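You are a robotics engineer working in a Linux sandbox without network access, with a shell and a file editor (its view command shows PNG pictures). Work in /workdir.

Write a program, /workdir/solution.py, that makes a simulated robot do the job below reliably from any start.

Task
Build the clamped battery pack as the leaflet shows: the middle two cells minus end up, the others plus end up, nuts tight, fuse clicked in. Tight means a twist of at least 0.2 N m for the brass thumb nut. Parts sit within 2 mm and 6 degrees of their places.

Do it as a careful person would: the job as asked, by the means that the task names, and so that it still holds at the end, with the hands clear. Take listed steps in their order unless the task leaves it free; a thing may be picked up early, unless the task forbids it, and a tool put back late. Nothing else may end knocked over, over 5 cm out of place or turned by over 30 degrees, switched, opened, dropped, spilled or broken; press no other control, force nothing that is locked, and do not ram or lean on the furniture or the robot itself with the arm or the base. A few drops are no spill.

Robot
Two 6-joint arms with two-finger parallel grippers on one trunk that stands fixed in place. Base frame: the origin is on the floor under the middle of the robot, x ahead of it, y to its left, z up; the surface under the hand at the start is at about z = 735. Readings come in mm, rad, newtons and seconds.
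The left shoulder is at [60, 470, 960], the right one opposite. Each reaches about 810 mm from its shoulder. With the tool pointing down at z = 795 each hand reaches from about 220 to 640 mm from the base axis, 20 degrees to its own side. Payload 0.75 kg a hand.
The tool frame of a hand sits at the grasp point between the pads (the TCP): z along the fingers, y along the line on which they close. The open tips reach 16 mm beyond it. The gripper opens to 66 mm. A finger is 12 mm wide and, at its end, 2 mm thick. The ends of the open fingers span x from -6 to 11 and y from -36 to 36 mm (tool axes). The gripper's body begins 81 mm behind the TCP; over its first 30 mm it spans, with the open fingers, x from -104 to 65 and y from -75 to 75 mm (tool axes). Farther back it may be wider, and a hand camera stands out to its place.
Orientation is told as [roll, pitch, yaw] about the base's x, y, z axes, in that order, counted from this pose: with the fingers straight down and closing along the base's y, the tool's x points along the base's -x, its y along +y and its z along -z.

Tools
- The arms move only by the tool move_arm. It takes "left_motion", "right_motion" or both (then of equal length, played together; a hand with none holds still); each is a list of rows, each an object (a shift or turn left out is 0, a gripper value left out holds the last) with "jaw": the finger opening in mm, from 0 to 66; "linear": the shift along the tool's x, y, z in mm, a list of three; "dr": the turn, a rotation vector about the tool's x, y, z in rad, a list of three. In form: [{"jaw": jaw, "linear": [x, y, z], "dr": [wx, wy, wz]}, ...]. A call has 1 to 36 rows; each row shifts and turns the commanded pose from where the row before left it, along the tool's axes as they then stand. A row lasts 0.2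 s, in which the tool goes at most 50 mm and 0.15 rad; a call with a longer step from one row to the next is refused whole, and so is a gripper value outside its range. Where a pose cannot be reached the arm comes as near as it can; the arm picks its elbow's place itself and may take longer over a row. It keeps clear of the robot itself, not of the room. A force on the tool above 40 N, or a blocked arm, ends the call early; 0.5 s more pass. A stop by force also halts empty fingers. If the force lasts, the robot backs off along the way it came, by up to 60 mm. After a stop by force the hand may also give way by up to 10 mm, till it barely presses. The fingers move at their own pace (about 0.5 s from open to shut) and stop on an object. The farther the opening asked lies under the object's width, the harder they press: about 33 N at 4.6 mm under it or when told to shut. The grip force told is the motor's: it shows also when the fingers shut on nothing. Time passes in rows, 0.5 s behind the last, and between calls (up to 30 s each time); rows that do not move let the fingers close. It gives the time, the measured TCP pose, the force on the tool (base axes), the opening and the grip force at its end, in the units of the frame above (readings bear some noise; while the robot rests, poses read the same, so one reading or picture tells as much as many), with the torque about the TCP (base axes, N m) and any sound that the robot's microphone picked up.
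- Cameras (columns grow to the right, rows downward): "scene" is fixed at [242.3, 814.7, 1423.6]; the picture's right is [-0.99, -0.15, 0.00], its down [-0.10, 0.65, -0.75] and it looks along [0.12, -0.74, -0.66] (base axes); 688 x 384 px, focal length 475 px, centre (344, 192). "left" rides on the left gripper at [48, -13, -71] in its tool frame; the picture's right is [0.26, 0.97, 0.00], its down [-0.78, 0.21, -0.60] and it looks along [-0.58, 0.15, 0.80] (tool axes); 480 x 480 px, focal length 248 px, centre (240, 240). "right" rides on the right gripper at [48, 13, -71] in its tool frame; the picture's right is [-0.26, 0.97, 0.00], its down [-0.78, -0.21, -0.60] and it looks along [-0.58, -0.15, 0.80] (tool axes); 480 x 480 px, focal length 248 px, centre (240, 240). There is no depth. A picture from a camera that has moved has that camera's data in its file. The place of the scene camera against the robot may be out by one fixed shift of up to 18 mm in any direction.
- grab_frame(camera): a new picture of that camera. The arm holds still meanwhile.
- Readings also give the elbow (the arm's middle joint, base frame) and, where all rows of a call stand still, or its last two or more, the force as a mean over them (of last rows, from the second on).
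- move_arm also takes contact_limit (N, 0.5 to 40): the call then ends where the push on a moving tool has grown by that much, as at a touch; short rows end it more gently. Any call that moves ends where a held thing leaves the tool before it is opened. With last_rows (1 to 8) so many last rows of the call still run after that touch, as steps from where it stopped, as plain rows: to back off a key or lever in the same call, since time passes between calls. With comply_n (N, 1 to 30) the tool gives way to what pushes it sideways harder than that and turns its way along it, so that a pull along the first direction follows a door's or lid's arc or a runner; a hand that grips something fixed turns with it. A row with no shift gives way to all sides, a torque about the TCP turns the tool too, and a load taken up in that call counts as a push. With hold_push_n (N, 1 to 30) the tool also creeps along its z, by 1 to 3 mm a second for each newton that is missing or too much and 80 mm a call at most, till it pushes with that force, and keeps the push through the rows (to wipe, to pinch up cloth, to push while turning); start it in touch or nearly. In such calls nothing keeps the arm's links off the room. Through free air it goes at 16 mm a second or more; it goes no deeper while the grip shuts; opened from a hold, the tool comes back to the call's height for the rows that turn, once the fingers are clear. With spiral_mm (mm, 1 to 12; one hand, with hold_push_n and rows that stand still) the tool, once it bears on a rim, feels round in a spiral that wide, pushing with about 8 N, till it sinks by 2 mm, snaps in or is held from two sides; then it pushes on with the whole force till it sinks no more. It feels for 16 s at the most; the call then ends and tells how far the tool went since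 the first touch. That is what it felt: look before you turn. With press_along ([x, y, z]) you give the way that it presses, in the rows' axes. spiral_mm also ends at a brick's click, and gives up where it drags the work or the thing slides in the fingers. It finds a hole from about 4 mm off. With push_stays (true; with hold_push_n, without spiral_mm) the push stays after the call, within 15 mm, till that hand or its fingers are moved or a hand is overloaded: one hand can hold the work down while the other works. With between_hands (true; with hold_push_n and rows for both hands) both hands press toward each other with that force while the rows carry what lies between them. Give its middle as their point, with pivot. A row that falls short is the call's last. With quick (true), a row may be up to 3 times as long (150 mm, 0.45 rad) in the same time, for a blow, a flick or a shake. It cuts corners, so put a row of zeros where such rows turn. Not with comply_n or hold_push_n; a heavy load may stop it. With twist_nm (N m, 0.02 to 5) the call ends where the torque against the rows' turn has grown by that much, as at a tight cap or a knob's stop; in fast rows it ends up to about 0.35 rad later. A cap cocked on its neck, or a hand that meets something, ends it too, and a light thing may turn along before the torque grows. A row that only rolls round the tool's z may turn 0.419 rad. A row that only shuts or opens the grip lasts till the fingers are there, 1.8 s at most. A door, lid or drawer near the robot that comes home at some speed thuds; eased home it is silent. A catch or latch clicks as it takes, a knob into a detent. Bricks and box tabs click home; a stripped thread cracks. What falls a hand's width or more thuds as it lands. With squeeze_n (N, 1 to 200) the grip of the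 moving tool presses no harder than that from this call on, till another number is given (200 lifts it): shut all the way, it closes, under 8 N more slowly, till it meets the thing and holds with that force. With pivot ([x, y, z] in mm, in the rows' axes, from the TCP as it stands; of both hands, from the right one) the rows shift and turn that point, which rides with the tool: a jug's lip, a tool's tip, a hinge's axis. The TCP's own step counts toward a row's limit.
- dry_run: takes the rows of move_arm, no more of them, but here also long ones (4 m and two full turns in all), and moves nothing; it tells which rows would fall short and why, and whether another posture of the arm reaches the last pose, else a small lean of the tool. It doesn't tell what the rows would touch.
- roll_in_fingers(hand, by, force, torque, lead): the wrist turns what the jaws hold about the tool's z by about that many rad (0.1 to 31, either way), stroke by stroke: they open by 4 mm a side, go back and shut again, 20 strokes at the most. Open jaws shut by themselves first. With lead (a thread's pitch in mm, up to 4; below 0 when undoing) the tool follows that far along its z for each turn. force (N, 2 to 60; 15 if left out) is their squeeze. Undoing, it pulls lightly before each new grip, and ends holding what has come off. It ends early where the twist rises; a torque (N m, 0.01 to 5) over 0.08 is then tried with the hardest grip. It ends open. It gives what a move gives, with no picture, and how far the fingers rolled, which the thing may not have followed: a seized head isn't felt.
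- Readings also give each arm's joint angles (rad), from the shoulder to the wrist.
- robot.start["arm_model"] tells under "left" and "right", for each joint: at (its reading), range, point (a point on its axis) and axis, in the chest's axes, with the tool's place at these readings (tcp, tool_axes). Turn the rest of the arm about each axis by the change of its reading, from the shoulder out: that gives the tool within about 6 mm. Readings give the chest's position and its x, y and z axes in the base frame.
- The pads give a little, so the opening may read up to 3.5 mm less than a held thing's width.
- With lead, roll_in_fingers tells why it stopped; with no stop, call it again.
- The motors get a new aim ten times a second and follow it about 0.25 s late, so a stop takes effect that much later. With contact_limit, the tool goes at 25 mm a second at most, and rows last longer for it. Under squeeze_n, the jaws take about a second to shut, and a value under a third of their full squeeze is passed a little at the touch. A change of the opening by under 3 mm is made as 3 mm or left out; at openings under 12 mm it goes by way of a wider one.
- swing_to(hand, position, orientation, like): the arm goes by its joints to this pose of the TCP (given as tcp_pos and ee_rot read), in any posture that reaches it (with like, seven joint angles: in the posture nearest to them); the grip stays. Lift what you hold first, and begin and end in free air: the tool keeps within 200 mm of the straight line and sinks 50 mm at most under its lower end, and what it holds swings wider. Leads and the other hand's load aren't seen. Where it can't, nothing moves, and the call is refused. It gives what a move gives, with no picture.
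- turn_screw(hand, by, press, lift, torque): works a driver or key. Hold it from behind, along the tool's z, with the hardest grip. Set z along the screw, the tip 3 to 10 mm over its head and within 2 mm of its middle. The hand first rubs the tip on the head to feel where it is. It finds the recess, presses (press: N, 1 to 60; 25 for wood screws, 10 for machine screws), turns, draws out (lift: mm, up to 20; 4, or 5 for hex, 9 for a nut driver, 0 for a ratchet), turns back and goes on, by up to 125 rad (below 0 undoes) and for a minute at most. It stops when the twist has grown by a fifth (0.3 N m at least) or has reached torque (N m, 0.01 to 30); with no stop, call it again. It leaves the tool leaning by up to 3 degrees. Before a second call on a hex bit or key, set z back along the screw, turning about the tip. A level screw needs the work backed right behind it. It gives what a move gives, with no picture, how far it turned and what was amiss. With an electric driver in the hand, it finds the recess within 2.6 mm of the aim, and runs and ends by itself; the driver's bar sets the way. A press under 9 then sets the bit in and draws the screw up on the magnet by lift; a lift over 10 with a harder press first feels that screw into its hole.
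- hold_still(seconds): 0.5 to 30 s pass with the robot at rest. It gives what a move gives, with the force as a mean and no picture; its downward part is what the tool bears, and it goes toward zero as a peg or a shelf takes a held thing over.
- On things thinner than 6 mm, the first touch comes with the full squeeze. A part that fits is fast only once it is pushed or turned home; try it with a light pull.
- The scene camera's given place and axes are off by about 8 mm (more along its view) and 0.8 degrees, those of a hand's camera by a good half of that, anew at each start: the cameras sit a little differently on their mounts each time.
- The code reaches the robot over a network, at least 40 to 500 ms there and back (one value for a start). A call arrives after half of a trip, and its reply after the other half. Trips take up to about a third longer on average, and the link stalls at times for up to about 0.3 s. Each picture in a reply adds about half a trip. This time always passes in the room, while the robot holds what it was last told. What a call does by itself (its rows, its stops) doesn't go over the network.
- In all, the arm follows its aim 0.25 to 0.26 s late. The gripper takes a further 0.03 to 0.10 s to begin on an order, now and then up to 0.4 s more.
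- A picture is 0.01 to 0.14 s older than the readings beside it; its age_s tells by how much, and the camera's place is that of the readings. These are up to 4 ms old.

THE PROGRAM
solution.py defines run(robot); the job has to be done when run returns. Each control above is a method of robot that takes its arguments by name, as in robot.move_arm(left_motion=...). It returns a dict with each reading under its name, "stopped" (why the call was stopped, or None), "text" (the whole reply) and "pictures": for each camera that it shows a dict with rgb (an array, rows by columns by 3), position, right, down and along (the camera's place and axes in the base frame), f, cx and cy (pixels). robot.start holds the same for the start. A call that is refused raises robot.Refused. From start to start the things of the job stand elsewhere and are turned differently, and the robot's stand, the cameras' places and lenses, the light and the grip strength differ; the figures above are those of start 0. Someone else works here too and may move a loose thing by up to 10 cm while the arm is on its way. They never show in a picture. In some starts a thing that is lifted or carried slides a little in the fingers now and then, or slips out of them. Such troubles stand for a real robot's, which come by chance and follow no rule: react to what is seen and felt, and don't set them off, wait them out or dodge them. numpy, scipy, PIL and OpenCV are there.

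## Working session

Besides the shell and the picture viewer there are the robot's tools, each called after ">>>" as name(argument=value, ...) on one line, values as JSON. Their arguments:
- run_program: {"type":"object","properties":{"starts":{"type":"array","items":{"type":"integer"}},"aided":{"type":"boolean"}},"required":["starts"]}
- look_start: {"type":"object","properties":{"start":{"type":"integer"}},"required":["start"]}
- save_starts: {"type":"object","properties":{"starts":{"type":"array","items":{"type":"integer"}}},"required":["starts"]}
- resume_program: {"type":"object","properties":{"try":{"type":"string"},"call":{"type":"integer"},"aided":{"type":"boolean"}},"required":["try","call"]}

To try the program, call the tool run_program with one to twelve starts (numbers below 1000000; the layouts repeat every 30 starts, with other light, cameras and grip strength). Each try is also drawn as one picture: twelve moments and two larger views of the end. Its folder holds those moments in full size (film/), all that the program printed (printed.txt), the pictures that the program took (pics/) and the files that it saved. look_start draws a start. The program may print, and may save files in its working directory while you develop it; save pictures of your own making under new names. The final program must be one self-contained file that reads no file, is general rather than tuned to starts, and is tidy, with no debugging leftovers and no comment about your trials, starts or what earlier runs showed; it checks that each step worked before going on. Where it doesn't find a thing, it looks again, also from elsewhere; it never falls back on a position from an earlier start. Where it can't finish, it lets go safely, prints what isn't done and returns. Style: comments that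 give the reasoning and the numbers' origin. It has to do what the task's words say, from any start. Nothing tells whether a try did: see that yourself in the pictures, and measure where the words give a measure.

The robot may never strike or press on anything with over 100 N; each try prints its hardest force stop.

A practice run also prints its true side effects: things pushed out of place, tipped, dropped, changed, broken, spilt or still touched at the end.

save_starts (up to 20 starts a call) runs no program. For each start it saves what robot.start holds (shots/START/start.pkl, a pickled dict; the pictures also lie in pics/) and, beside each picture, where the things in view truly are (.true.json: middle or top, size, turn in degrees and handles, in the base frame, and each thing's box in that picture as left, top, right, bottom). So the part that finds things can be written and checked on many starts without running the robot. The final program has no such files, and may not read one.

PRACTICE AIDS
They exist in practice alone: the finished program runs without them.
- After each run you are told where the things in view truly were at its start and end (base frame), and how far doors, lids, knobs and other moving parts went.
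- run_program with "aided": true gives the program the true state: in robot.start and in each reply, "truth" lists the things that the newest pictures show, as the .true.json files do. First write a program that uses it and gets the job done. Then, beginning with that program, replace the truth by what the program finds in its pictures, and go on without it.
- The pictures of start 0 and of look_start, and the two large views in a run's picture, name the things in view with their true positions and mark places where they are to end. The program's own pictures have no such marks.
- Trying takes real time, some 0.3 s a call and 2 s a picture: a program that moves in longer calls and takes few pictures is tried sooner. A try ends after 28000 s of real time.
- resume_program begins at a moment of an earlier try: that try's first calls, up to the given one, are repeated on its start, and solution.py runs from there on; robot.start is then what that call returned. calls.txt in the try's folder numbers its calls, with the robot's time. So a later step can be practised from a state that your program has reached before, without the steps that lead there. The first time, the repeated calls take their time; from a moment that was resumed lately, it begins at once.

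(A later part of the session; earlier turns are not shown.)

```bash
cd /workdir && sed -n 265,432p src/g_steps.py
```

```text
            if thing.shape.ends == 0:
                spots = (spots[:, None] @ GRIPS[thing.shape].turns).reshape(-1, 4, 4)
            hands, points = pose(Z * 5) @ spots @ inv(thing.grip), np.vstack([world.solids(thing), world.relief])
            costs = strain(arm, hands) + norm(hands[:, :2, 3] - arm.hand[:2, 3], axis=1) / 200
            if costs.min(initial=np.inf) < np.inf:
                best = min(np.argsort(costs)[:300:3],
                           key=lambda k: costs[k] + 8 * math.exp(-room(arm, hands[k], opening(arm.jaw), points) / 8))
                return self.set_down(thing, Move(0, arm, end=spots[best]))
        raise Trouble(f'there is no place for the {thing.shape.name}')

    # ----- the pack -----

    def move_pack(self, pack):
        self.pack = pack
        for thing in self.built:
            thing.pose = pack @ thing.seat

    @property
    def deck(self):
        """The uppermost big part in the pack, which is what shows best of it."""
        return [thing for thing in self.built if thing.shape in SLABS][-1]

    def sight_pack(self, view, on_rods, span=None):
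        """Measure the pack's pose: afresh within `span` mm, or else as a small correction.  Tells whether it showed."""
        world, deck = self.world, self.deck
        blockers = world.blockers(deck, deck.pose)
        fit = None if span else view.refine(deck.shape, deck.pose, spread(0.7, (0.003, 0.003, 0.006)), blockers)
        if not good(fit, 0.75, 0.15):
            fit = best_of([fit, world.sight(view, deck, span or 4, sink=1.5)])
        if good(fit, 0, 0.3) and not good(fit, 0.7, 0):       # its place is in plain view, so it has been dragged
            farther = world.sight(view, deck, 13, sink=1.5)
            fit = farther if good(farther, 0.8, 0.3) else fit
            if not good(fit, 0.6, 0):
                raise Trouble('the pack is not where it was')
        if not good(fit, 0.6, 0.15):
            return False
        self.move_pack(fit.pose @ inv(deck.seat))
        if on_rods and deck.shape is not BASE:      # the frames have 0.6 mm of play on the rods
            blockers = [(thing.shape, thing.pose) for thing in self.built[1:] + [view.arm.held] if thing]
            fit = view.refine(RODS, self.pack, spread((0.5, 0.5, 0.2), (0.001, 0.001, 0.008)), blockers)
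            if good(fit, 0.5, 0.02):
                self.move_pack(fit.pose)
        return True

    def vantage(self, view, hand):
        """A pose near this one from which the pack shows well past the fingers and what they hold.

        The way there should lead beside the pack rather than over it, where a falling part would do harm.
        """
        arm, deck = view.arm, self.deck
        mount = inv(arm.hand) @ view.camera

        def worth(at):
            camera = inv(at @ mount)
            others = [(thing.shape, camera @ thing.pose) for thing in self.built if thing is not deck]
            others.append((arm.held.shape, inv(mount) @ arm.held.grip))
            weights = view.outline(deck.shape, camera @ deck.pose, others)[3]
            passing = norm(np.linspace(arm.hand[:2, 3], at[:2, 3], 20) - self.pack[:2, 3], axis=1).min()
            costs = 0.5 * norm((at - hand)[:3, 3]) + 110 * math.exp(-(passing / 75) ** 4)
            return 15 * min(weights.sum(), 220) ** 0.5 - costs if arm.reaches(at, 0.02) else -np.inf

        across = range(-120, 121, 30)
        return max(pose(grid(across, across, [0])) @ hand, key=worth)

    def aim(self, arm, task):
        """See in one picture how the thing is held and where the pack stands.  Tells whether it showed both."""
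        view = self.look(arm)
        return self.check_held(view) & self.sight_pack(view, task.on_rods)

    def miss(self, thing, at=None):
        """How far a thing's middle is from its seat, in the pack's axes."""
        return carry(inv(self.pack) @ (thing.pose if at is None else at), thing.shape.middle) - carry(thing.seat, thing.shape.middle)

    def build_in(self, task, thing, move):
        """Bring the held thing to its seat and let go of it there."""
        arm = move.arm
        thing.seat = pose(-Z * task.drop) @ inv(self.pack) @ move.end

        def over(height, aside=(0, 0)):
            """The hand's pose that holds the thing so high over its seat.  A plate levels itself as it drops."""
            grip = pose(thing.grip[:3, 3], inv(move.grip)[:3, :3]) if task.shape in PLATES else thing.grip
            return self.pack @ pose((*aside, height)) @ thing.seat @ inv(grip)

        view = self.look(arm)
        seen = self.check_held(view)
        for last in (False, True):
            self.travel(arm, self.vantage(view, drawn_in(arm, over(task.rise))))
            view = self.look(arm)
            seen |= self.check_held(view)
            with contextlib.suppress(Trouble):
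                if self.sight_pack(view, task.on_rods, 8):
                    break
            if last:
                raise Trouble('the pack does not show past the hand')
            self.find_pack()
        if not seen or not arm.reaches(np.array([over(0), over(task.gate + 8)]), -0.01).all():
            raise Trouble(f'the {task.shape.name} sits askew in the fingers')
        arm.line(drawn_in(arm, over(task.rise)), 15)
        arm.line(over(task.gate + 30))
        self.aim(arm, task)
        if task.shape in PLATES:       # touching the ridge with a plate would drag the light base along
            self.line_up(arm, task, over, max(4.2, 3.8 - carry(inv(thing.grip), TIPS)[:, 2].min()))
        else:
            (self.plug if task.shape is FUSE else self.insert)(arm, task, over)
        self.let_go(arm)
        arm.line(pose(Z * 45) @ arm.hand, 6)
        views = [self.look(arm)]
        self.raise_hands()
        if task.shape in PLATES:       # only pictures from several sides tell the 2 mm between pocket and ridge
            views += self.views_of(self.pack[:3, 3] + Z * task.seat[2, 3], 2, views[0].camera)
            for other, plate in list(self.done.items()):
                if other.shape in PLATES and other.seat[2, 3] == task.seat[2, 3]:       # the fingers may have jolted its neighbour
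                    self.inspect(views, other, plate)
        self.inspect(views, task, thing)

    def raise_hands(self):
        """Raise a hand that is at the pack till it and its load are clear of the rods and the fuse."""
        for arm in self.arms:
            lowest = carry(arm.hand @ arm.held.grip, arm.held.shape.skin)[:, 2].min() if arm.held else arm.hand[2, 3]
            if self.built and arm.bend > 0 and lowest < TABLE + ROD_TOP + 25 and norm((arm.hand - self.pack)[:2, 3]) < 110:
                arm.line(drawn_in(arm, pose(Z * (TABLE + ROD_TOP + 30 - lowest)) @ arm.hand), 6)

    def offset(self, views, task, thing, span):
        """A thing's pose against its seat, from all the pictures that show it within `span` mm of that.  Else None."""
        sightings, there = [], task.shape not in PLATES
        for view in views:
            with contextlib.suppress(Trouble):       # the thing is not yet known to hide part of the pack
                self.sight_pack(view, task.on_rods, 4)
            seat = self.pack @ thing.seat
            sink, lean = (1.0, 0.02) if task.shape in PLATES else (2.5, 0.03)
            fit = view.sight(thing.shape, seat, span, sink, lean, self.world.blockers(thing, seat))
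            if good(fit, 0.6, 0.2):
                sightings.append((fit, inv(view.camera) @ seat))
                there = there or view.copper(thing.shape, fit.pose) > 0.3       # glare can spoil any one picture
        return agreed((span, span, 2.5, 0.03, 0.03, 0.1), sightings) if sightings and there else None

    def inspect(self, views, task, thing, span=3):
        """See whether a thing is in its seat.  If so, its task is done and it is part of the pack from now on."""
        off = self.offset(views, task, thing, span)
        self.built = [other for other in self.built if other is not thing]
        self.world.things = self.world.others(thing) + [thing]
        self.done.pop(task, None)
        seat = self.pack @ thing.seat
        if off is None:
            seated = False
        elif task.shape in PLATES:       # a pocket has 1 mm of play; a plate beyond that has an edge up on the ridge
            moves = carry(off, thing.shape.hulls[0]) - thing.shape.hulls[0]
            seated = np.abs(moves[:, :2]).max() < (1.0 if moves[:, 2].max() > 1.3 else 1.8)
        else:                 # one picture tells the height to a few mm; a part that is hung up stands at its gate
            seated = norm(self.miss(thing, seat @ off) / (3, 3, np.clip(task.gate / 2, 4, 6))) < 1
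        if seated:
            self.done[task] = thing
            self.built.append(thing)
            self.move_pack(self.pack)
        elif off is not None and task.shape in PLATES:
            thing.pose, thing.seat = levelled(seat @ off, pose(Z * 2) @ seat), None
        else:
            thing.pose = seat
            self.world.forget(thing)

    def line_up(self, arm, task, over, height):
        """Hold the thing so high over its seat, and land anew till a picture shows it there to half a mm or so."""
        drift = np.zeros(2)       # the hand shifts a little as it settles, much the same way each time
        for count, allowed in enumerate(np.geomspace(0.45, 1.1, 14)):
            arm.land(over(height, -drift), allowed, 1.3, tries=6)
            arm.settle()
            seen = self.aim(arm, task) or count > 2
            miss = self.miss(arm.held)[:2]
```

```bash
cd /workdir && cat src/a_geom.py src/b_arm.py; cat ed.py
```

```text
import contextlib
import copy
import functools
import math

import cv2
import numpy as np
from scipy.spatial import ConvexHull
from scipy.spatial.transform import Rotation

# ---------------------------------------------------------------------------
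# Geometry.  Lengths are in mm, angles in rad, poses are 4 x 4 matrices.
# ---------------------------------------------------------------------------
DEG = math.pi / 180
X, Y, Z = np.eye(3)
TABLE = 735.0                              # height of the bench, from the task
BENCH = (200, 760), (-440, 640)            # the stretch of it, in x and y, that is searched
POINT_DOWN = np.diag([-1.0, 1.0, -1.0])    # the tool's axes at roll = pitch = yaw = 0
norm, inv = np.linalg.norm, np.linalg.inv


def rot(vector):
    return cv2.Rodrigues(np.asarray(vector, float))[0]


def rotvec(matrix):
    return Rotation.from_matrix(matrix[..., :3, :3]).as_rotvec()


def pose(place=(0, 0, 0), axes=np.eye(3)):
    """A pose, or an array of them where place or axes have leading axes."""
    out = np.zeros(np.broadcast_shapes(np.shape(place)[:-1], axes.shape[:-2]) + (4, 4))
    out[..., :3, :3], out[..., :3, 3], out[..., 3, 3] = axes, place, 1
    return out


def flat(x, y, z=0.0, yaw=0.0):
    """Pose of a thing that stands level."""
    return pose((x, y, z), rot(Z * yaw))


def carry(frame, points):
    return np.asarray(points, float) @ frame[:3, :3].T + frame[:3, 3]


def step(six):
    """Pose of a shift (first three numbers) and a turn (last three)."""
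    return pose(six[:3], rot(six[3:]))


def unstep(frame):
    return np.concatenate([frame[..., :3, 3], rotvec(frame)], -1)


def yaw_of(frame):
    return math.atan2(frame[1, 0], frame[0, 0])


def wrap(angle):
    return (angle + math.pi) % (2 * math.pi) - math.pi


def unit(vector):
    return vector / np.maximum(norm(vector, axis=-1, keepdims=True), 1e-9)


def grid(*axes):
    """All combinations of the values, one to a row."""
    return np.stack(np.meshgrid(*axes, indexing='ij'), -1).reshape(-1, len(axes)).astype(float)


def angle_between(a, b):
    return math.acos(np.clip(unit(a) @ unit(b), -1, 1))


def between(a, b, share):
    """The pose that lies this share of the way from a to b."""
    return a @ step(unstep(inv(a) @ b) * share)


def spread(shift, turn):
    """Information matrix of a pose known to these standard deviations (one or three each)."""
    return np.diag(1 / np.r_[np.broadcast_to(shift, 3), np.broadcast_to(turn, 3)] ** 2)


# ---------------------------------------------------------------------------
# Arms.  Link lengths and joint ranges are those of robot.start["arm_model"].
# The "hand" frame has the tool's axes, with its origin midway between the
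# very ends of the fingertips, because those are what has to be placed.
# ---------------------------------------------------------------------------
UPPER_ARM, ELBOW_OFFSET, FOREARM, WRIST_TO_TCP = 300.0, 60.0, 300.0, 199.8
LINK_TO_TOOL = np.array([[0, 0, 1], [0, 1, 0], [-1, 0, 0.0]])
JOINT_LOW = np.array([-3.0, -1.75, 0.36, -1.6, 0.25, -2.85])   # elbow bent, wrist not straight
JOINT_HIGH = np.array([3.0, 1.205, 3.0, 1.6, 2.1, 2.85])
STIFFNESS = np.array([150, 265, 400, 63, 100, 10.4])         # N m for each rad that a joint trails its command
TCP_TO_HAND = pose((3.3, 0, 15.7))
WIDEST = 66.0
# What the readings leave out, and about how large it is: six joint offsets, the shoulder's
# shift, the roll axis' shift, and the camera's turn about the fingertips.
ERROR_SPREAD = np.array([0.01, 0.02, 0.02, 0.04, 0.04, 0.04, 3, 3, 3, 0.5, 0.5, 0.004, 0.004, 0.004])


def about(axis, angle):
    """Rotations about one coordinate axis, for an array of angles."""
    out = np.zeros(np.shape(angle) + (3, 3))
    i, j = (axis + 1) % 3, (axis + 2) % 3
    out[..., axis, axis] = 1
    out[..., i, i] = out[..., j, j] = np.cos(angle)
    out[..., j, i] = np.sin(angle)
    out[..., i, j] = -np.sin(angle)
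    return out


def shoulder(sign):
    return np.array([60.0, 470.0 * sign, 960.0])


def tcp_pose(place, angles):
    return pose(place, Rotation.from_euler('xyz', angles).as_matrix() @ POINT_DOWN)


def forward(joints, sign):
    """TCP poses and elbow places for joint angles (any leading axes)."""
    q = np.moveaxis(joints, -1, 0)
    axes = about(2, -sign * q[0]) @ about(1, q[1])
    elbow = shoulder(sign) + axes @ [ELBOW_OFFSET, 0, UPPER_ARM]
    axes = axes @ about(1, q[2] - math.pi / 2)
    wrist = elbow + axes[..., 0] * FOREARM
    axes = axes @ about(0, -sign * q[3]) @ about(1, q[4]) @ about(0, -sign * q[5])
    return pose(wrist + axes[..., 0] * WRIST_TO_TCP, axes @ LINK_TO_TOOL), elbow


def inverse(tcp, sign, bend=1):
    """Elbow-up joint angles for TCP poses, with the wrist bent down (1) or up (-1).  Out of reach, the elbow is straight."""
    wrist = tcp[..., :3, 3] - WRIST_TO_TCP * tcp[..., :3, 2] - shoulder(sign)
    bearing = np.arctan2(wrist[..., 1], wrist[..., 0])
    span, upper = norm(wrist, axis=-1), math.hypot(UPPER_ARM, ELBOW_OFFSET)
    kink = math.atan2(ELBOW_OFFSET, UPPER_ARM)
    rise = np.arccos(np.clip((upper ** 2 + span ** 2 - FOREARM ** 2) / (2 * upper * span), -1, 1))
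    crook = np.arccos(np.clip((span ** 2 - upper ** 2 - FOREARM ** 2) / (2 * upper * FOREARM), -1, 1))
    lift, fold = np.arccos(wrist[..., 2] / span) - rise - kink, crook + kink
    forearm = about(2, bearing) @ about(1, lift + fold - math.pi / 2)
    rest = np.swapaxes(forearm, -1, -2) @ tcp[..., :3, :3] @ LINK_TO_TOOL.T
    return np.stack([-sign * bearing, lift, fold,
                     -sign * np.arctan2(bend * rest[..., 1, 0], -bend * rest[..., 2, 0]),
                     bend * np.arccos(np.clip(rest[..., 0, 0], -1, 1)),
                     -sign * np.arctan2(bend * rest[..., 0, 1], bend * rest[..., 0, 2])], -1)


def jacobian(function, values, nudge=1e-6):
    middle = function(values)
    return middle, np.array([function(values + e) - middle for e in np.eye(len(values)) * nudge]).T / nudge


def best_step(misfit):
    """The small shift and turn that bring a function of their six numbers nearest to zero."""
    off, slope = jacobian(misfit, np.zeros(6))
    return step(-np.linalg.lstsq(slope, off, rcond=None)[0])


class Trouble(Exception):
    """A step did not go as planned."""


class Lost(Trouble):
    """A part was looked for all over the bench, in vain."""


class Arm:
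    """One arm: where its hand truly is, and moves that allow for the joints' friction."""

    def __init__(self, robot, side):
        self.robot, self.side, self.sign = robot, side, 1 if side == 'left' else -1
        self.errors = np.zeros(len(ERROR_SPREAD))
        self.mount = None            # the camera's pose in the hand frame
        self.wood = np.zeros(3)      # the bench's colour in that camera
        self.held = None             # the thing in the fingers
        self.clasp = 0.0             # their opening when they took it
        self.command = None          # the TCP pose last commanded, None where that is not known
        self.bend = 1                # the wrist is bent down, but up (-1) while the hand holds the pack down
        self.heard = ''              # the sounds since this was last cleared
        self.read(robot.start)
        self.home = self.joints      # where it stood at the start, high over the bench

    def read(self, reply):
        """Take in a reply.  The rounded joint angles are refined with the TCP and elbow readings."""
        get = lambda name: np.array(reply[f'{self.side}_{name}'], float)
        told = get('joint angles')[[0, 1, 3, 4, 5, 6]]
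        tcp = tcp_pose(get('tcp_pos'), get('ee_rot'))

        def misfit(joints):
            at, elbow = forward(joints, self.sign)
            off = unstep(inv(tcp) @ at)
            return np.r_[off[:3] / 0.1, (elbow - get('elbow')) / 0.1, off[3:] / 7e-4, (joints - told) / 7e-4]

        off, slope = jacobian(misfit, told)
        self.joints = told - np.linalg.lstsq(slope, off, rcond=None)[0]
        self.jaw, self.force, self.torque = float(get('gripper_width')), get('ft_force'), get('wrist_torque')
        self.text, self.heard = reply['text'], self.heard + str(reply.get('heard') or '')

    def hand_at(self, joints, errors=None):
        errors = self.errors if errors is None else errors
        tcp = forward(joints + errors[:6], self.sign)[0]
        return pose(errors[6:9]) @ tcp @ pose((*errors[9:11], 0)) @ TCP_TO_HAND

    def camera_at(self, joints, errors):
        return self.hand_at(joints, errors) @ pose(axes=rot(errors[11:])) @ self.mount

    def joints_for(self, hands):
        tcp = pose(-self.errors[6:9]) @ hands @ inv(pose((*self.errors[9:11], 0)) @ TCP_TO_HAND)
        return inverse(tcp, self.sign, self.bend) - self.errors[:6]

    def reaches(self, hands, margin=0.0):
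        joints = self.joints_for(hands) * (1, 1, 1, 1, self.bend, 1)
        return ((joints > JOINT_LOW + margin) & (joints < JOINT_HIGH - margin)).all(-1)

    @property
    def hand(self):
        return self.hand_at(self.joints)

    def lag(self, joints, way):
        """How far each joint rests from its command after moving the given way (-1 to 1).

        Measured in free air: a sag under gravity, and a friction band that at
        the shoulder grows with the wrist's distance from it.
        """
        tcp = forward(joints, self.sign)[0]
        out = norm((tcp[:3, 3] - WRIST_TO_TCP * tcp[:3, 2] - shoulder(self.sign))[:2])
        sag = np.array([0, 0.054 * out - 0.5, 8.5, 0, -0.8, 0])
        band = np.array([2.4, 0.026 * out + 9.5, 9.0, 2.2, 4.5, 3.0])
        return (sag - band * way) / 1000

    def jump(self, joints):
        """Swing to these joint angles, which also makes the commanded pose known."""
        tcp = forward(joints, self.sign)[0]
        place, turn = tcp[:3, 3].round(1), Rotation.from_matrix(tcp[:3, :3] @ POINT_DOWN).as_euler('xyz').round(3)
        try:
            self.read(self.robot.swing_to(hand=self.side, position=place.tolist(), orientation=turn.tolist(),
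                                          like=np.insert(joints, 2, 0).tolist()))
            self.command = tcp_pose(place, turn)
        except self.robot.Refused:       # the reading is then the best guess at it
            self.command = forward(self.joints, self.sign)[0]

    def play(self, commands, jaw=None, **options):
        """Command these joint angles row by row.  Tells whether all rows ran."""
        if self.command is None:
            self.jump(self.joints - self.lag(self.joints, 0))      # this leaves the arm where it is
        rows = []
        for tcp in forward(np.array(commands), self.sign)[0]:
            move = unstep(inv(self.command) @ tcp)
            roll = norm(move[:3]) < 0.2 and norm(move[3:5]) < 3e-4 and abs(move[5]) > 0.1
            for left in range(int(max(norm(move[:3]) / 48, norm(move[3:]) / (0.41 if roll else 0.145))) + 1, 0, -1):   # row limits
                # The robot takes rows to 0.1 mm and 0.1 mrad; summing just those keeps the command exact.
                move = unstep(inv(self.command) @ tcp) / left
                move = np.r_[move[:3].round(1), move[3:].round(4)] * (np.eye(6)[5] if roll else 1)
                self.command = self.command @ step(move)
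                rows.append({'linear': move[:3].tolist(), 'dr': move[3:].tolist()})
        if jaw is not None:
            rows[0]['jaw'] = float(jaw)
        for first in range(0, len(rows), 36):
            reply = self.robot.move_arm(**{f'{self.side}_motion': rows[first:first + 36]}, **options)
            self.read(reply)
            if reply['stopped']:
                self.command = None
                raise Trouble(f'the {self.side} arm {reply["stopped"]}')
            if self.held and not self.holds():
                raise Trouble(f'the {self.held.shape.name} has slipped out of the fingers')
            if 'out of reach' in self.text or 'would meet' in self.text:
                self.command = None
                return False
        return True

    def holds(self):
        """Whether the fingers, which are told to shut, still stand as far apart as when they took their load."""
        return self.held is not None and self.jaw > self.clasp - 3

    def follow(self, path, **options):
        """Go through these joint angles, each commanded with the lag that its way there brings."""
        path = np.vstack([self.joints, path])
        # Under a milliradian or so a joint does better to stay where it is stuck.
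        ways = np.tanh(np.diff(path, axis=0) * min(len(path) - 1, 6) / 1e-3)
        commands = [q - self.lag(q, way) for q, way in zip(path[1:], ways)]
        # A first row takes up most of the friction, or the lighter joints would set off before the shoulder.
        return self.play([path[0] - self.lag(path[0], 0.7 * ways[0])] + commands, **options)

    def straight(self, start, end, pace):
        """Joint angles along a straight move of the hand, by `pace` mm a row."""
        move = unstep(inv(start) @ end)
        count = int(max(norm(move[:3]) / pace, norm(move[3:]) / 0.1)) + 1
        return self.joints_for(np.array([between(start, end, (i + 1) / count) for i in range(count)]))

    def line(self, hand, pace=10.0, **options):
        return self.follow(self.straight(self.hand, hand, pace), **options)

    def land(self, hand, aside, tall, back=Z * 7, tries=4):
        """Come to rest within `aside` mm of a pose sideways and `tall` mm in height.

        The joints stick about a millimetre off, anew each time, so a poor landing is simply done again.
        """
        aim = hand
        for attempt in range(tries):
            above = pose(back) @ aim
            self.follow(np.vstack([self.straight(self.hand, above, 10), self.straight(above, aim, 4)]))
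            off = self.hand[:3, 3] - hand[:3, 3]
            if norm(off[:2]) < aside * (1 + attempt / 8) and abs(off[2]) < tall * (1 + attempt / 8):
                return True
            aim = pose(-np.clip(off, -3, 3) / (attempt + 2)) @ aim       # allow for the mean miss so far
        return False

    def push(self, rest, force, rows=6):
        """Change over to pushing with a force (base axes), where the hand is held up at the joint angles `rest`.

        A command straight ahead would bend the soft arm and drag the work sideways, so each joint is given its own torque.
        """
        give = force @ jacobian(lambda joints: self.hand_at(joints)[:3, 3], rest)[1] / 1000 / STIFFNESS
        command = rest + give - self.lag(rest, np.tanh(give / 0.005))
        start = rest if self.command is None else inverse(self.command, self.sign, self.bend)
        self.play(np.linspace(start, command, rows + 1)[1:])

    def settle(self):
        """Command every joint to the middle of its friction band, where the jitter of the motors' aim cannot move it."""
        self.push(self.joints, np.zeros(3), 2)

    def roll(self, angle):
        """Roll the wrist alone, clockwise as seen from above, and come to rest."""
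        angles = np.r_[np.linspace(0, angle, int(abs(angle) / 0.4) + 2)[1:], angle, angle]
        self.play(inverse(self.command, self.sign) - self.sign * angles[:, None] * np.eye(6)[5])

    def twist(self, angle, push, piece, enough):
        """Push down and roll clockwise by an angle, piece by piece, till `enough` says so of the twist that is read.

        Gives the angle turned.
        """
        rest, jaw, count = self.joints, self.jaw, math.ceil(angle / piece)
        self.push(rest, -Z * push, 3)
        for _ in range(count):
            self.roll(angle / count)
            # Where one pad slips, the hand walks round the other; far off the axis, the reading is no twist of the thing's.
            walk = norm(np.diff(forward(np.array([rest, self.joints]), self.sign)[0][:, :3, 3], axis=0))
            if walk > 5.5 or self.jaw < jaw - 1.5 or enough(self.torque[2]):
                break
        turned = self.sign * (rest - self.joints)[5]
        self.settle()       # else the hand would drop as the fingers open
        return turned

    def grip(self, jaw):
        reply = self.robot.move_arm(**{f'{self.side}_motion': [{'jaw': float(jaw)}]})
        self.read(reply)
        if reply['stopped']:
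            self.command = None
def sub(f,a,b,n=1):
    f=f if '/' in f or f.startswith('p_') else __import__('glob').glob(f'/workdir/src/{f}_*.py')[0]
    s=open(f).read(); assert s.count(a)==n,(f,a,s.count(a)); open(f,'w').write(s.replace(a,b))
def cut(f,a,b,new):
    f=f if '/' in f or f.startswith('p_') else __import__('glob').glob(f'/workdir/src/{f}_*.py')[0]
    s=open(f).read(); i=s.index(a); j=s.index(b,i) if b else len(s); open(f,'w').write(s[:i]+new+s[j:])
```

```bash
cd /workdir && cat src/c_shapes.py
```

```text
# ---------------------------------------------------------------------------
# Shapes.  Sizes were measured in close pictures of the parts.  In a part's own
# frame z counts from its underside and +x points to the pack's plus end.
# ---------------------------------------------------------------------------
class Shape:
    """Edges to look for, and the solids that the part is made of."""

    def __init__(self, name, ends=2, crease=1.0):
        self.name = name
        self.crease = crease               # how much an edge counts where both of its faces show
        self.ends = ends                   # 1: its two ends differ, 2: they are alike, 0: it is round
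        self.edges = np.zeros((0, 13))     # point, tangent, normals of the two faces that meet, weight
        self.boxes, self.posts = [], []

    def add(self, points, tangent, face, other_face, weight):
        columns = [np.broadcast_to(c, points.shape) for c in (points, tangent, face, other_face)]
        self.edges = np.vstack([self.edges, np.c_[np.hstack(columns), np.full(len(points), weight)]])
        return self

    def line(self, start, end, face=Z, other_face=Z, weight=1.0, gap=2.5):
        way = np.subtract(end, start)
        shares = np.linspace(0, 1, max(2, int(norm(way) / gap)) + 2)[1:-1, None]
        return self.add(start + shares * way, unit(way), face, other_face, weight)

    def rectangle(self, x, y, half_x, half_y, z, weight=1.0, gap=1.5):
        corners = [(x + i * half_x, y + j * half_y, z) for i, j in ((1, 1), (-1, 1), (-1, -1), (1, -1))]
        for k in range(4):
            self.line(corners[k - 1], corners[k], weight=weight, gap=gap)
        return self

    def ring(self, x, y, radius, z, weight=1.0, face=Z, wall=False):
        """A circle on a face, on a wall (with no face), or where the two meet."""
        out = about(2, np.linspace(0, 2 * math.pi, max(12, int(2.5 * radius)), endpoint=False))[..., 0]
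        face = out if face is None else face
        return self.add(out * radius + (x, y, z), np.cross(Z, out), face, out if wall else face, weight)

    def box(self, half_x, half_y, low, high, corner=0.0, foot=0.3, gap=2.5, x=0.0):
        """A block.  Its foot counts little by default, as it lies in the block's own shadow."""
        for out, along, depth, length in ((X, Y, half_x, half_y), (Y, X, half_y, half_x)):
            for side in (out, -out):
                middle, reach = X * x + side * depth, along * (length - corner)
                self.line(middle - reach + Z * high, middle + reach + Z * high, side, Z, 1.0, gap)
                self.line(middle - reach + Z * low, middle + reach + Z * low, side, -Z, foot, gap)
        for i, j in ((1, 1), (-1, 1), (-1, -1), (1, -1)) if not corner else ():
            upright = np.array([x + i * half_x, j * half_y, 0])
            self.line(upright + Z * low, upright + Z * high, i * X, j * Y, 0.7, gap)
        return self.solid((x - half_x, -half_y, low), (x + half_x, half_y, high))

    def solid(self, low, high):
        self.boxes.append(np.array([low, high], float))
        return self

    def post(self, x, y, radius, low, high, weight=1.0, foot=0.3, top=1.0):
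        self.posts.append((x, y, radius, low, high, weight))
        return self.ring(x, y, radius, high, top, Z, True).ring(x, y, radius, low, foot, -Z, True)

    def samples(self, eye):
        """Points, tangents and weights of the edges that face an eye, with the posts' silhouettes."""
        edges = self.edges.copy()
        sight = unit(eye - edges[:, :3])
        one, other = (sight * edges[:, 6:9]).sum(1) > 0.08, (sight * edges[:, 9:12]).sum(1) > 0.08
        edges[one & other, 12] *= self.crease
        parts = [edges[(one | other) & (edges[:, 12] > 0)]]
        for x, y, radius, low, high, weight in self.posts:
            away = eye[:2] - (x, y)
            half = math.acos(min(1, radius / norm(away)))
            for angle in math.atan2(away[1], away[0]) + np.array([half, -half]) if half > 0.3 else ():
                foot = np.array([x + radius * math.cos(angle), y + radius * math.sin(angle), 0])
                parts.append(Shape('').line(foot + Z * low, foot + Z * high, weight=weight).edges)
        edges = np.vstack(parts)
        broadside = norm(np.cross(edges[:, 3:6], unit(eye - edges[:, :3])), axis=1)     # seen end on, an edge says little
        return edges[:, :3], edges[:, 3:6], edges[:, 12] * broadside

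    def hides(self, points, eye, grow=-0.4):
        """Which points the solids, grown by so much, hide from the eye."""
        ray = eye - points
        ray[np.abs(ray) < 1e-6] = 1e-6
        hidden = np.zeros(len(points), bool)
        for low, high in self.boxes:
            a, b = (low - grow - points) / ray, (high + grow - points) / ray
            hidden |= np.maximum(np.minimum(a, b).max(1), 0) < np.minimum(np.maximum(a, b).min(1), 1)
        for x, y, radius, low, high, _ in self.posts:
            off, square = points[:, :2] - (x, y), (ray[:, :2] ** 2).sum(1)
            nearest = -(off * ray[:, :2]).sum(1) / square
            half = np.sqrt(np.maximum(nearest ** 2 - ((off ** 2).sum(1) - (radius + grow) ** 2) / square, 0))
            a, b = (low - grow - points[:, 2]) / ray[:, 2], (high + grow - points[:, 2]) / ray[:, 2]
            hidden |= (np.maximum(np.maximum(nearest - half, np.minimum(a, b)), 0)
                       < np.minimum(np.minimum(nearest + half, np.maximum(a, b)), 1))
        return hidden

    def skin(self):
        """Points about 3 mm apart on the solids, for working out clearances."""
        span = lambda low, high: np.linspace(low, high, int((high - low) / 3) + 2)
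        parts = []
        for low, high in self.boxes:
            points = grid(*map(span, low, high))
            parts.append(points[((points == low) | (points == high))[:, :2].any(1) | (points[:, 2] == high[2])])
        for x, y, radius, low, high, _ in self.posts:
            angle, z = grid(span(0, 2 * math.pi * radius)[1:] / radius, span(low, high)).T
            parts.append(np.c_[x + radius * np.cos(angle), y + radius * np.sin(angle), z])
        return np.vstack(parts)

    def hulls(self):
        """The corners of each solid."""
        return [grid(*box.T) for box in self.boxes] + [
            np.array([(x + i, y + j, z) for i, j in circle(radius) for z in (low, high)])
            for x, y, radius, low, high, _ in self.posts]

    def middle(self):
        return (self.skin.min(0) + self.skin.max(0)) / 2


ROD_X, ROD_TOP, NUT_WIDTH = 50.0, 102.0, 24.8
SLOTS = [(x, y) for x in (-24.0, 0.0, 24.0) for y in (-12.0, 12.0)]


def slab(name, half_y, top, ends, divider=None):
    """One of the four big parts: 124 long with round corners, and perhaps two plate pockets in a 2 mm ridge."""
    shape = Shape(name, ends).box(62, half_y, 0, top, corner=5)
    if divider:
        ridge = top + 2
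        shape.edges = shape.edges[(np.abs(shape.edges[:, 0]) > 42) | (shape.edges[:, 2] < 1)]
        for side in (1, -1):
            shape.line((-40, 28.1 * side, ridge), (40, 28.1 * side, ridge), Y * side, Z)
            shape.line((divider + 0.6 * side, -24, ridge), (divider + 0.6 * side, 24, ridge), weight=0.5)
            shape.solid((-41, 26.1 * side - 2, top), (41, 26.1 * side + 2, ridge))
            shape.solid((38.4 * side - 2.6, -28, top), (38.4 * side + 2.6, 28, ridge))
        shape.rectangle(0, 0, 35.7, 24.1, ridge, 0.3, 2.5)
    return shape


def bored(shape, top, rod_hole, cell_hole=None):
    for x in (-ROD_X, ROD_X):
        shape.ring(x, 0, rod_hole, top)
    for x, y in SLOTS if cell_hole else ():
        shape.ring(x, y, cell_hole, top)
    return shape


def labelled(shape, top):
    """The red plus label and the black minus label."""
    return shape.rectangle(51, -19, 8, 5, top).rectangle(-51, -19, 8, 5, top)


def with_rods(shape):
    for x in (-ROD_X, ROD_X):
        shape.post(x, 0, 2.9, 10, ROD_TOP - 1, weight=0.6, foot=0, top=0.5).ring(x, 0, 1.9, ROD_TOP, 0.5)      # chamfered
    return shape


BASE = with_rods(labelled(slab('base', 29, 10, 1, divider=-12), 10))
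BASE.edges[BASE.edges[:, 2] == 0, 2] = 2       # its sides end 2 mm over the bench
LOWER = bored(slab('lower frame', 28, 12, 2), 12, 4.1, 10)
UPPER = bored(slab('upper frame', 28, 7, 1, divider=12), 7, 3.5, 9.5)
TERMINAL = bored(labelled(slab('terminal plate', 28, 8, 1), 8), 8, 3.5)
TERMINAL.box(17, 7, 8, 19, foot=1, gap=1.5).rectangle(0, 0, 11.2, 2, 19, 0.5)      # the fuse holder and its slot
TERMINAL.post(24, 18.5, 4.3, 8, 15, top=0.3).post(-24, 18.5, 4.3, 8, 15, top=0.3)
NARROW = Shape('narrow plate', crease=0.15).box(10.5, 23, 0, 4, corner=2, foot=1, gap=1.5)
WIDE = Shape('wide plate', crease=0.15).box(22.5, 23, 0, 4, corner=2, foot=1, gap=1.5)
CELL = Shape('cell', 0).post(0, 0, 9, 0.8, 64.5, weight=0.6, foot=0.6, top=0)       # z points to its plus end
CELL.ring(0, 0, 7.35, 0.1, 2.0, -Z).ring(0, 0, 9, 9.3, 1.5, None)                   # the minus cap and the black band
CELL.ring(0, 0, 9, 63, 0.6, None).ring(0, 0, 7.95, 64.5, 2.0).ring(0, 0, 3.45, 65.2, 0.7)      # the plus cap
SLEEVE = Shape('sleeve', 0).post(0, 0, 8, 0, 46).ring(0, 0, 3.3, 46).ring(0, 0, 3.3, 0, face=-Z)
NUT = Shape('nut', 0).post(0, 0, 12.4, 5, 14, foot=0.6).ring(0, 0, 2.7, 14, 2.0)
NUT.post(0, 0, 7, 0, 5, weight=0.2, foot=0, top=0)
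FUSE = Shape('fuse').box(14.3, 4.35, 10, 30, foot=0.7, gap=1.5)
FUSE.box(4.1, 0.5, 0, 10, foot=1, gap=1.5, x=6).box(4.1, 0.5, 0, 10, foot=1, gap=1.5, x=-6)
RODS = with_rods(Shape('rods'))
PACK = Shape('pack', 1).solid((-62, -28, 0), (62, 28, 91)).solid((-17, -7, 91), (17, 7, 102))       # as it is carried
PACK.post(ROD_X, 0, 12.4, 96, 106, 0, 0, 0).post(-ROD_X, 0, 12.4, 96, 106, 0, 0, 0)
PACK.edges = TERMINAL.edges + np.eye(13)[2] * 83       # what shows of it is the terminal plate
SLABS, PLATES = (BASE, LOWER, UPPER, TERMINAL), (NARROW, WIDE)
COUNTS = {BASE: 1, LOWER: 1, UPPER: 1, TERMINAL: 1, WIDE: 2, NARROW: 2, CELL: 6, SLEEVE: 2, NUT: 2, FUSE: 1}


class Stance:
    """A way that a part can rest on the bench, and the pattern of colour that it then shows."""

    def __init__(self, shape, rests, pattern, usual=True):
        self.shape, self.rests = shape, rests      # its possible poses in the pattern's frame
        self.pattern = pattern                     # (colour, height, points, weight); weight below 0: not this colour
        self.usual = usual                         # False: only after a fall
        self.round = shape.ends == 0 and rests[0][2, 2] > 0.5

    def moved(self, move):
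        """The same stance, raised or tilted.  Its pattern is cut into level slices of 4 mm."""
        pattern = []
        for name, z, points, weight in self.pattern:
            points = carry(move, np.insert(points, 2, z, axis=1))
            for level in np.unique(points[:, 2] // 4):
                some = points[points[:, 2] // 4 == level]
                pattern.append((name, some[:, 2].mean(), some[:, :2], weight * len(some) / len(points)))
        return Stance(self.shape, [move @ rest for rest in self.rests], pattern, False)

    def mishaps(self, heights):
        """What a fall can make of it: lying on things of these heights, or leaning on them with one edge on the bench."""
        moves = [pose(Z * height) for height in heights]
        for axis in (X, -X, Y, -Y) if self.shape in SLABS + PLATES else () if self.round else (Y, -Y):
            for tilt in np.arange(12, 70, 12) * DEG:       # a fit makes up for half a step
                move = pose(axes=rot(axis * tilt))
                moves.append(pose(-Z * carry(move @ self.rests[0], self.shape.skin)[:, 2].min()) @ move)
        return [self.moved(move) for move in moves]


def oblong(colour, half_x, half_y, z):
    def rim(grow):
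        corners = np.array([(1, 1), (-1, 1), (-1, -1), (1, -1), (1, 1)]) * (half_x + grow, half_y + grow)
        return np.vstack([np.linspace(a, b, 11)[1::2] for a, b in zip(corners, corners[1:])])
    return [(colour, z, rim(-2.5), 0.5), (colour, z, rim(3), -0.5)]


def circle(radius):
    return about(2, np.linspace(0, 2 * math.pi, 12, endpoint=False))[:, :2, 0] * radius


def washer(colour, radius, z):
    return [(colour, z, circle(0.68 * radius), 0.5), (colour, z, circle(0.5), -0.25),
            (colour, z, circle(radius + 3), -0.25)]


def standing_cell(floor, in_block):
    """A bright cap over a purple side, with or without the block's grey round it."""
    return [('white', floor + 65, circle(4.5), 0.3), ('white', floor + 65, circle(9.5), -0.2),
            *(('purple', floor + z, np.zeros((1, 2)), 0.1) for z in (24, 32, 40)),
            ('grey', BLOCK_TOP, circle(14), 0.2 if in_block else -0.2)]


def lying(length, radius):
    """A thing on its side, its middle over the origin, pointing either way along x."""
    return [pose(Z * radius, rot(Z * turn) @ rot(Y * 90 * DEG) @ rot(Z * 90 * DEG)) @ pose(-Z * length / 2)
            for turn in (0, math.pi)]


EITHER_WAY = [pose(), flat(0, 0, 0, math.pi)]
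END_OVER_END = pose(Z * 65, rot(X * math.pi))                # of a cell
LOOKALIKE = {BASE: EITHER_WAY[1], UPPER: EITHER_WAY[1], TERMINAL: EITHER_WAY[1], CELL: END_OVER_END,
             WIDE: flat(0, 0, 0, 90 * DEG)}
RACK, BLOCK_FLOOR, BLOCK_TOP, FUSE_STAND = 12, 4, 20, 6      # how high the rack, cell block and stand carry their parts
WELL = Shape('cell block').solid((-21, -21, 0), (21, 21, BLOCK_TOP))
STAND = Shape('fuse stand').solid((-16, -7, -FUSE_STAND), (16, 7, 9))       # in the fuse's frame
STANCES = [
    Stance(UPPER, EITHER_WAY, oblong('orange', 62, 28, 7)),
    Stance(LOWER, [pose()], oblong('grey', 62, 28, 12)),
    Stance(BASE, EITHER_WAY, oblong('grey', 62, 29, 10)),
    Stance(TERMINAL, EITHER_WAY, oblong('grey', 62, 28, 8)),
    *(Stance(plate, [pose(Z * z)], oblong('orange', half, 23, z + 4), usual=z > 0)
      for plate, half in ((WIDE, 22.5), (NARROW, 10.5)) for z in (RACK, 0)),
    Stance(CELL, [pose(Z * BLOCK_FLOOR), pose(Z * BLOCK_FLOOR) @ END_OVER_END], standing_cell(BLOCK_FLOOR, True)),
    Stance(CELL, [pose(), END_OVER_END], standing_cell(0, False)),
    Stance(CELL, lying(65, 9)[:1], oblong('purple', 29, 9, 9), usual=False),
    Stance(SLEEVE, [pose()], washer('white', 8, 46)),
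    Stance(SLEEVE, lying(46, 8)[:1], oblong('white', 23, 8, 8), usual=False),
    Stance(NUT, [pose()], washer('yellow', 12.4, 14)),
    Stance(NUT, lying(19, 12.4), oblong('yellow', 6, 12.4, 12.4), usual=False),
    Stance(FUSE, [pose(Z * FUSE_STAND)], oblong('yellow', 14.5, 4.5, FUSE_STAND + 30)),
    Stance(FUSE, lying(40, 4.5), oblong('yellow', 10, 14.5, 9)),
    Stance(PACK, EITHER_WAY, oblong('grey', 62, 28, 91)),
]


def on_bench(shape):
    """A shape's stances on the bare bench."""
    return [stance for stance in STANCES if stance.shape is shape and carry(stance.rests[0], shape.skin)[:, 2].min() < 1]


def finger_edges(jaw):
    """The fingers' edges that their own camera sees against the bench, in the hand frame."""
    shape = Shape('fingers')
    for side in (1, -1):
        for start, end, weight, gap in (((4.8, 0, 0), (-4.9, 0, 0), 1, 1),
                                        ((-4.9, 0, 0), (-26.7, 6.05, -60.7), 1, 2),
                                        ((4.8, 2.03, 0), (12.7, 19.1, -39), 1, 1.5),
                                        ((-2, 2, -19.5), (-21, 7.4, -71.7), 0.5, 2)):
            shape.line(*(np.add(p, Y * jaw / 2) * (1, side, 1) for p in (start, end)), X, -Z, weight, gap)
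    return shape


def finger_hulls(jaw):
    """Corners of the convex pieces of both fingers: tapered blade, knuckle and carriage."""
    pieces = [[(x, y, 0) for x in (-4.9, 4.8) for y in (0, 2)]
              + [(x, y, z) for x, z in ((16.1, -55.7), (-28.5, -65.7)) for y in (5, 26.5)],
              [(x, y, z) for x, z in ((16.1, -54.7), (26, -62), (26.5, -71), (20, -85), (-33.5, -85), (-33.5, -70),
                                      (-26.5, -60.7)) for y in (5, 27)]]
    return [(np.array(piece) + Y * jaw / 2) * (1, side, 1) for piece in pieces for side in (1, -1)]
```

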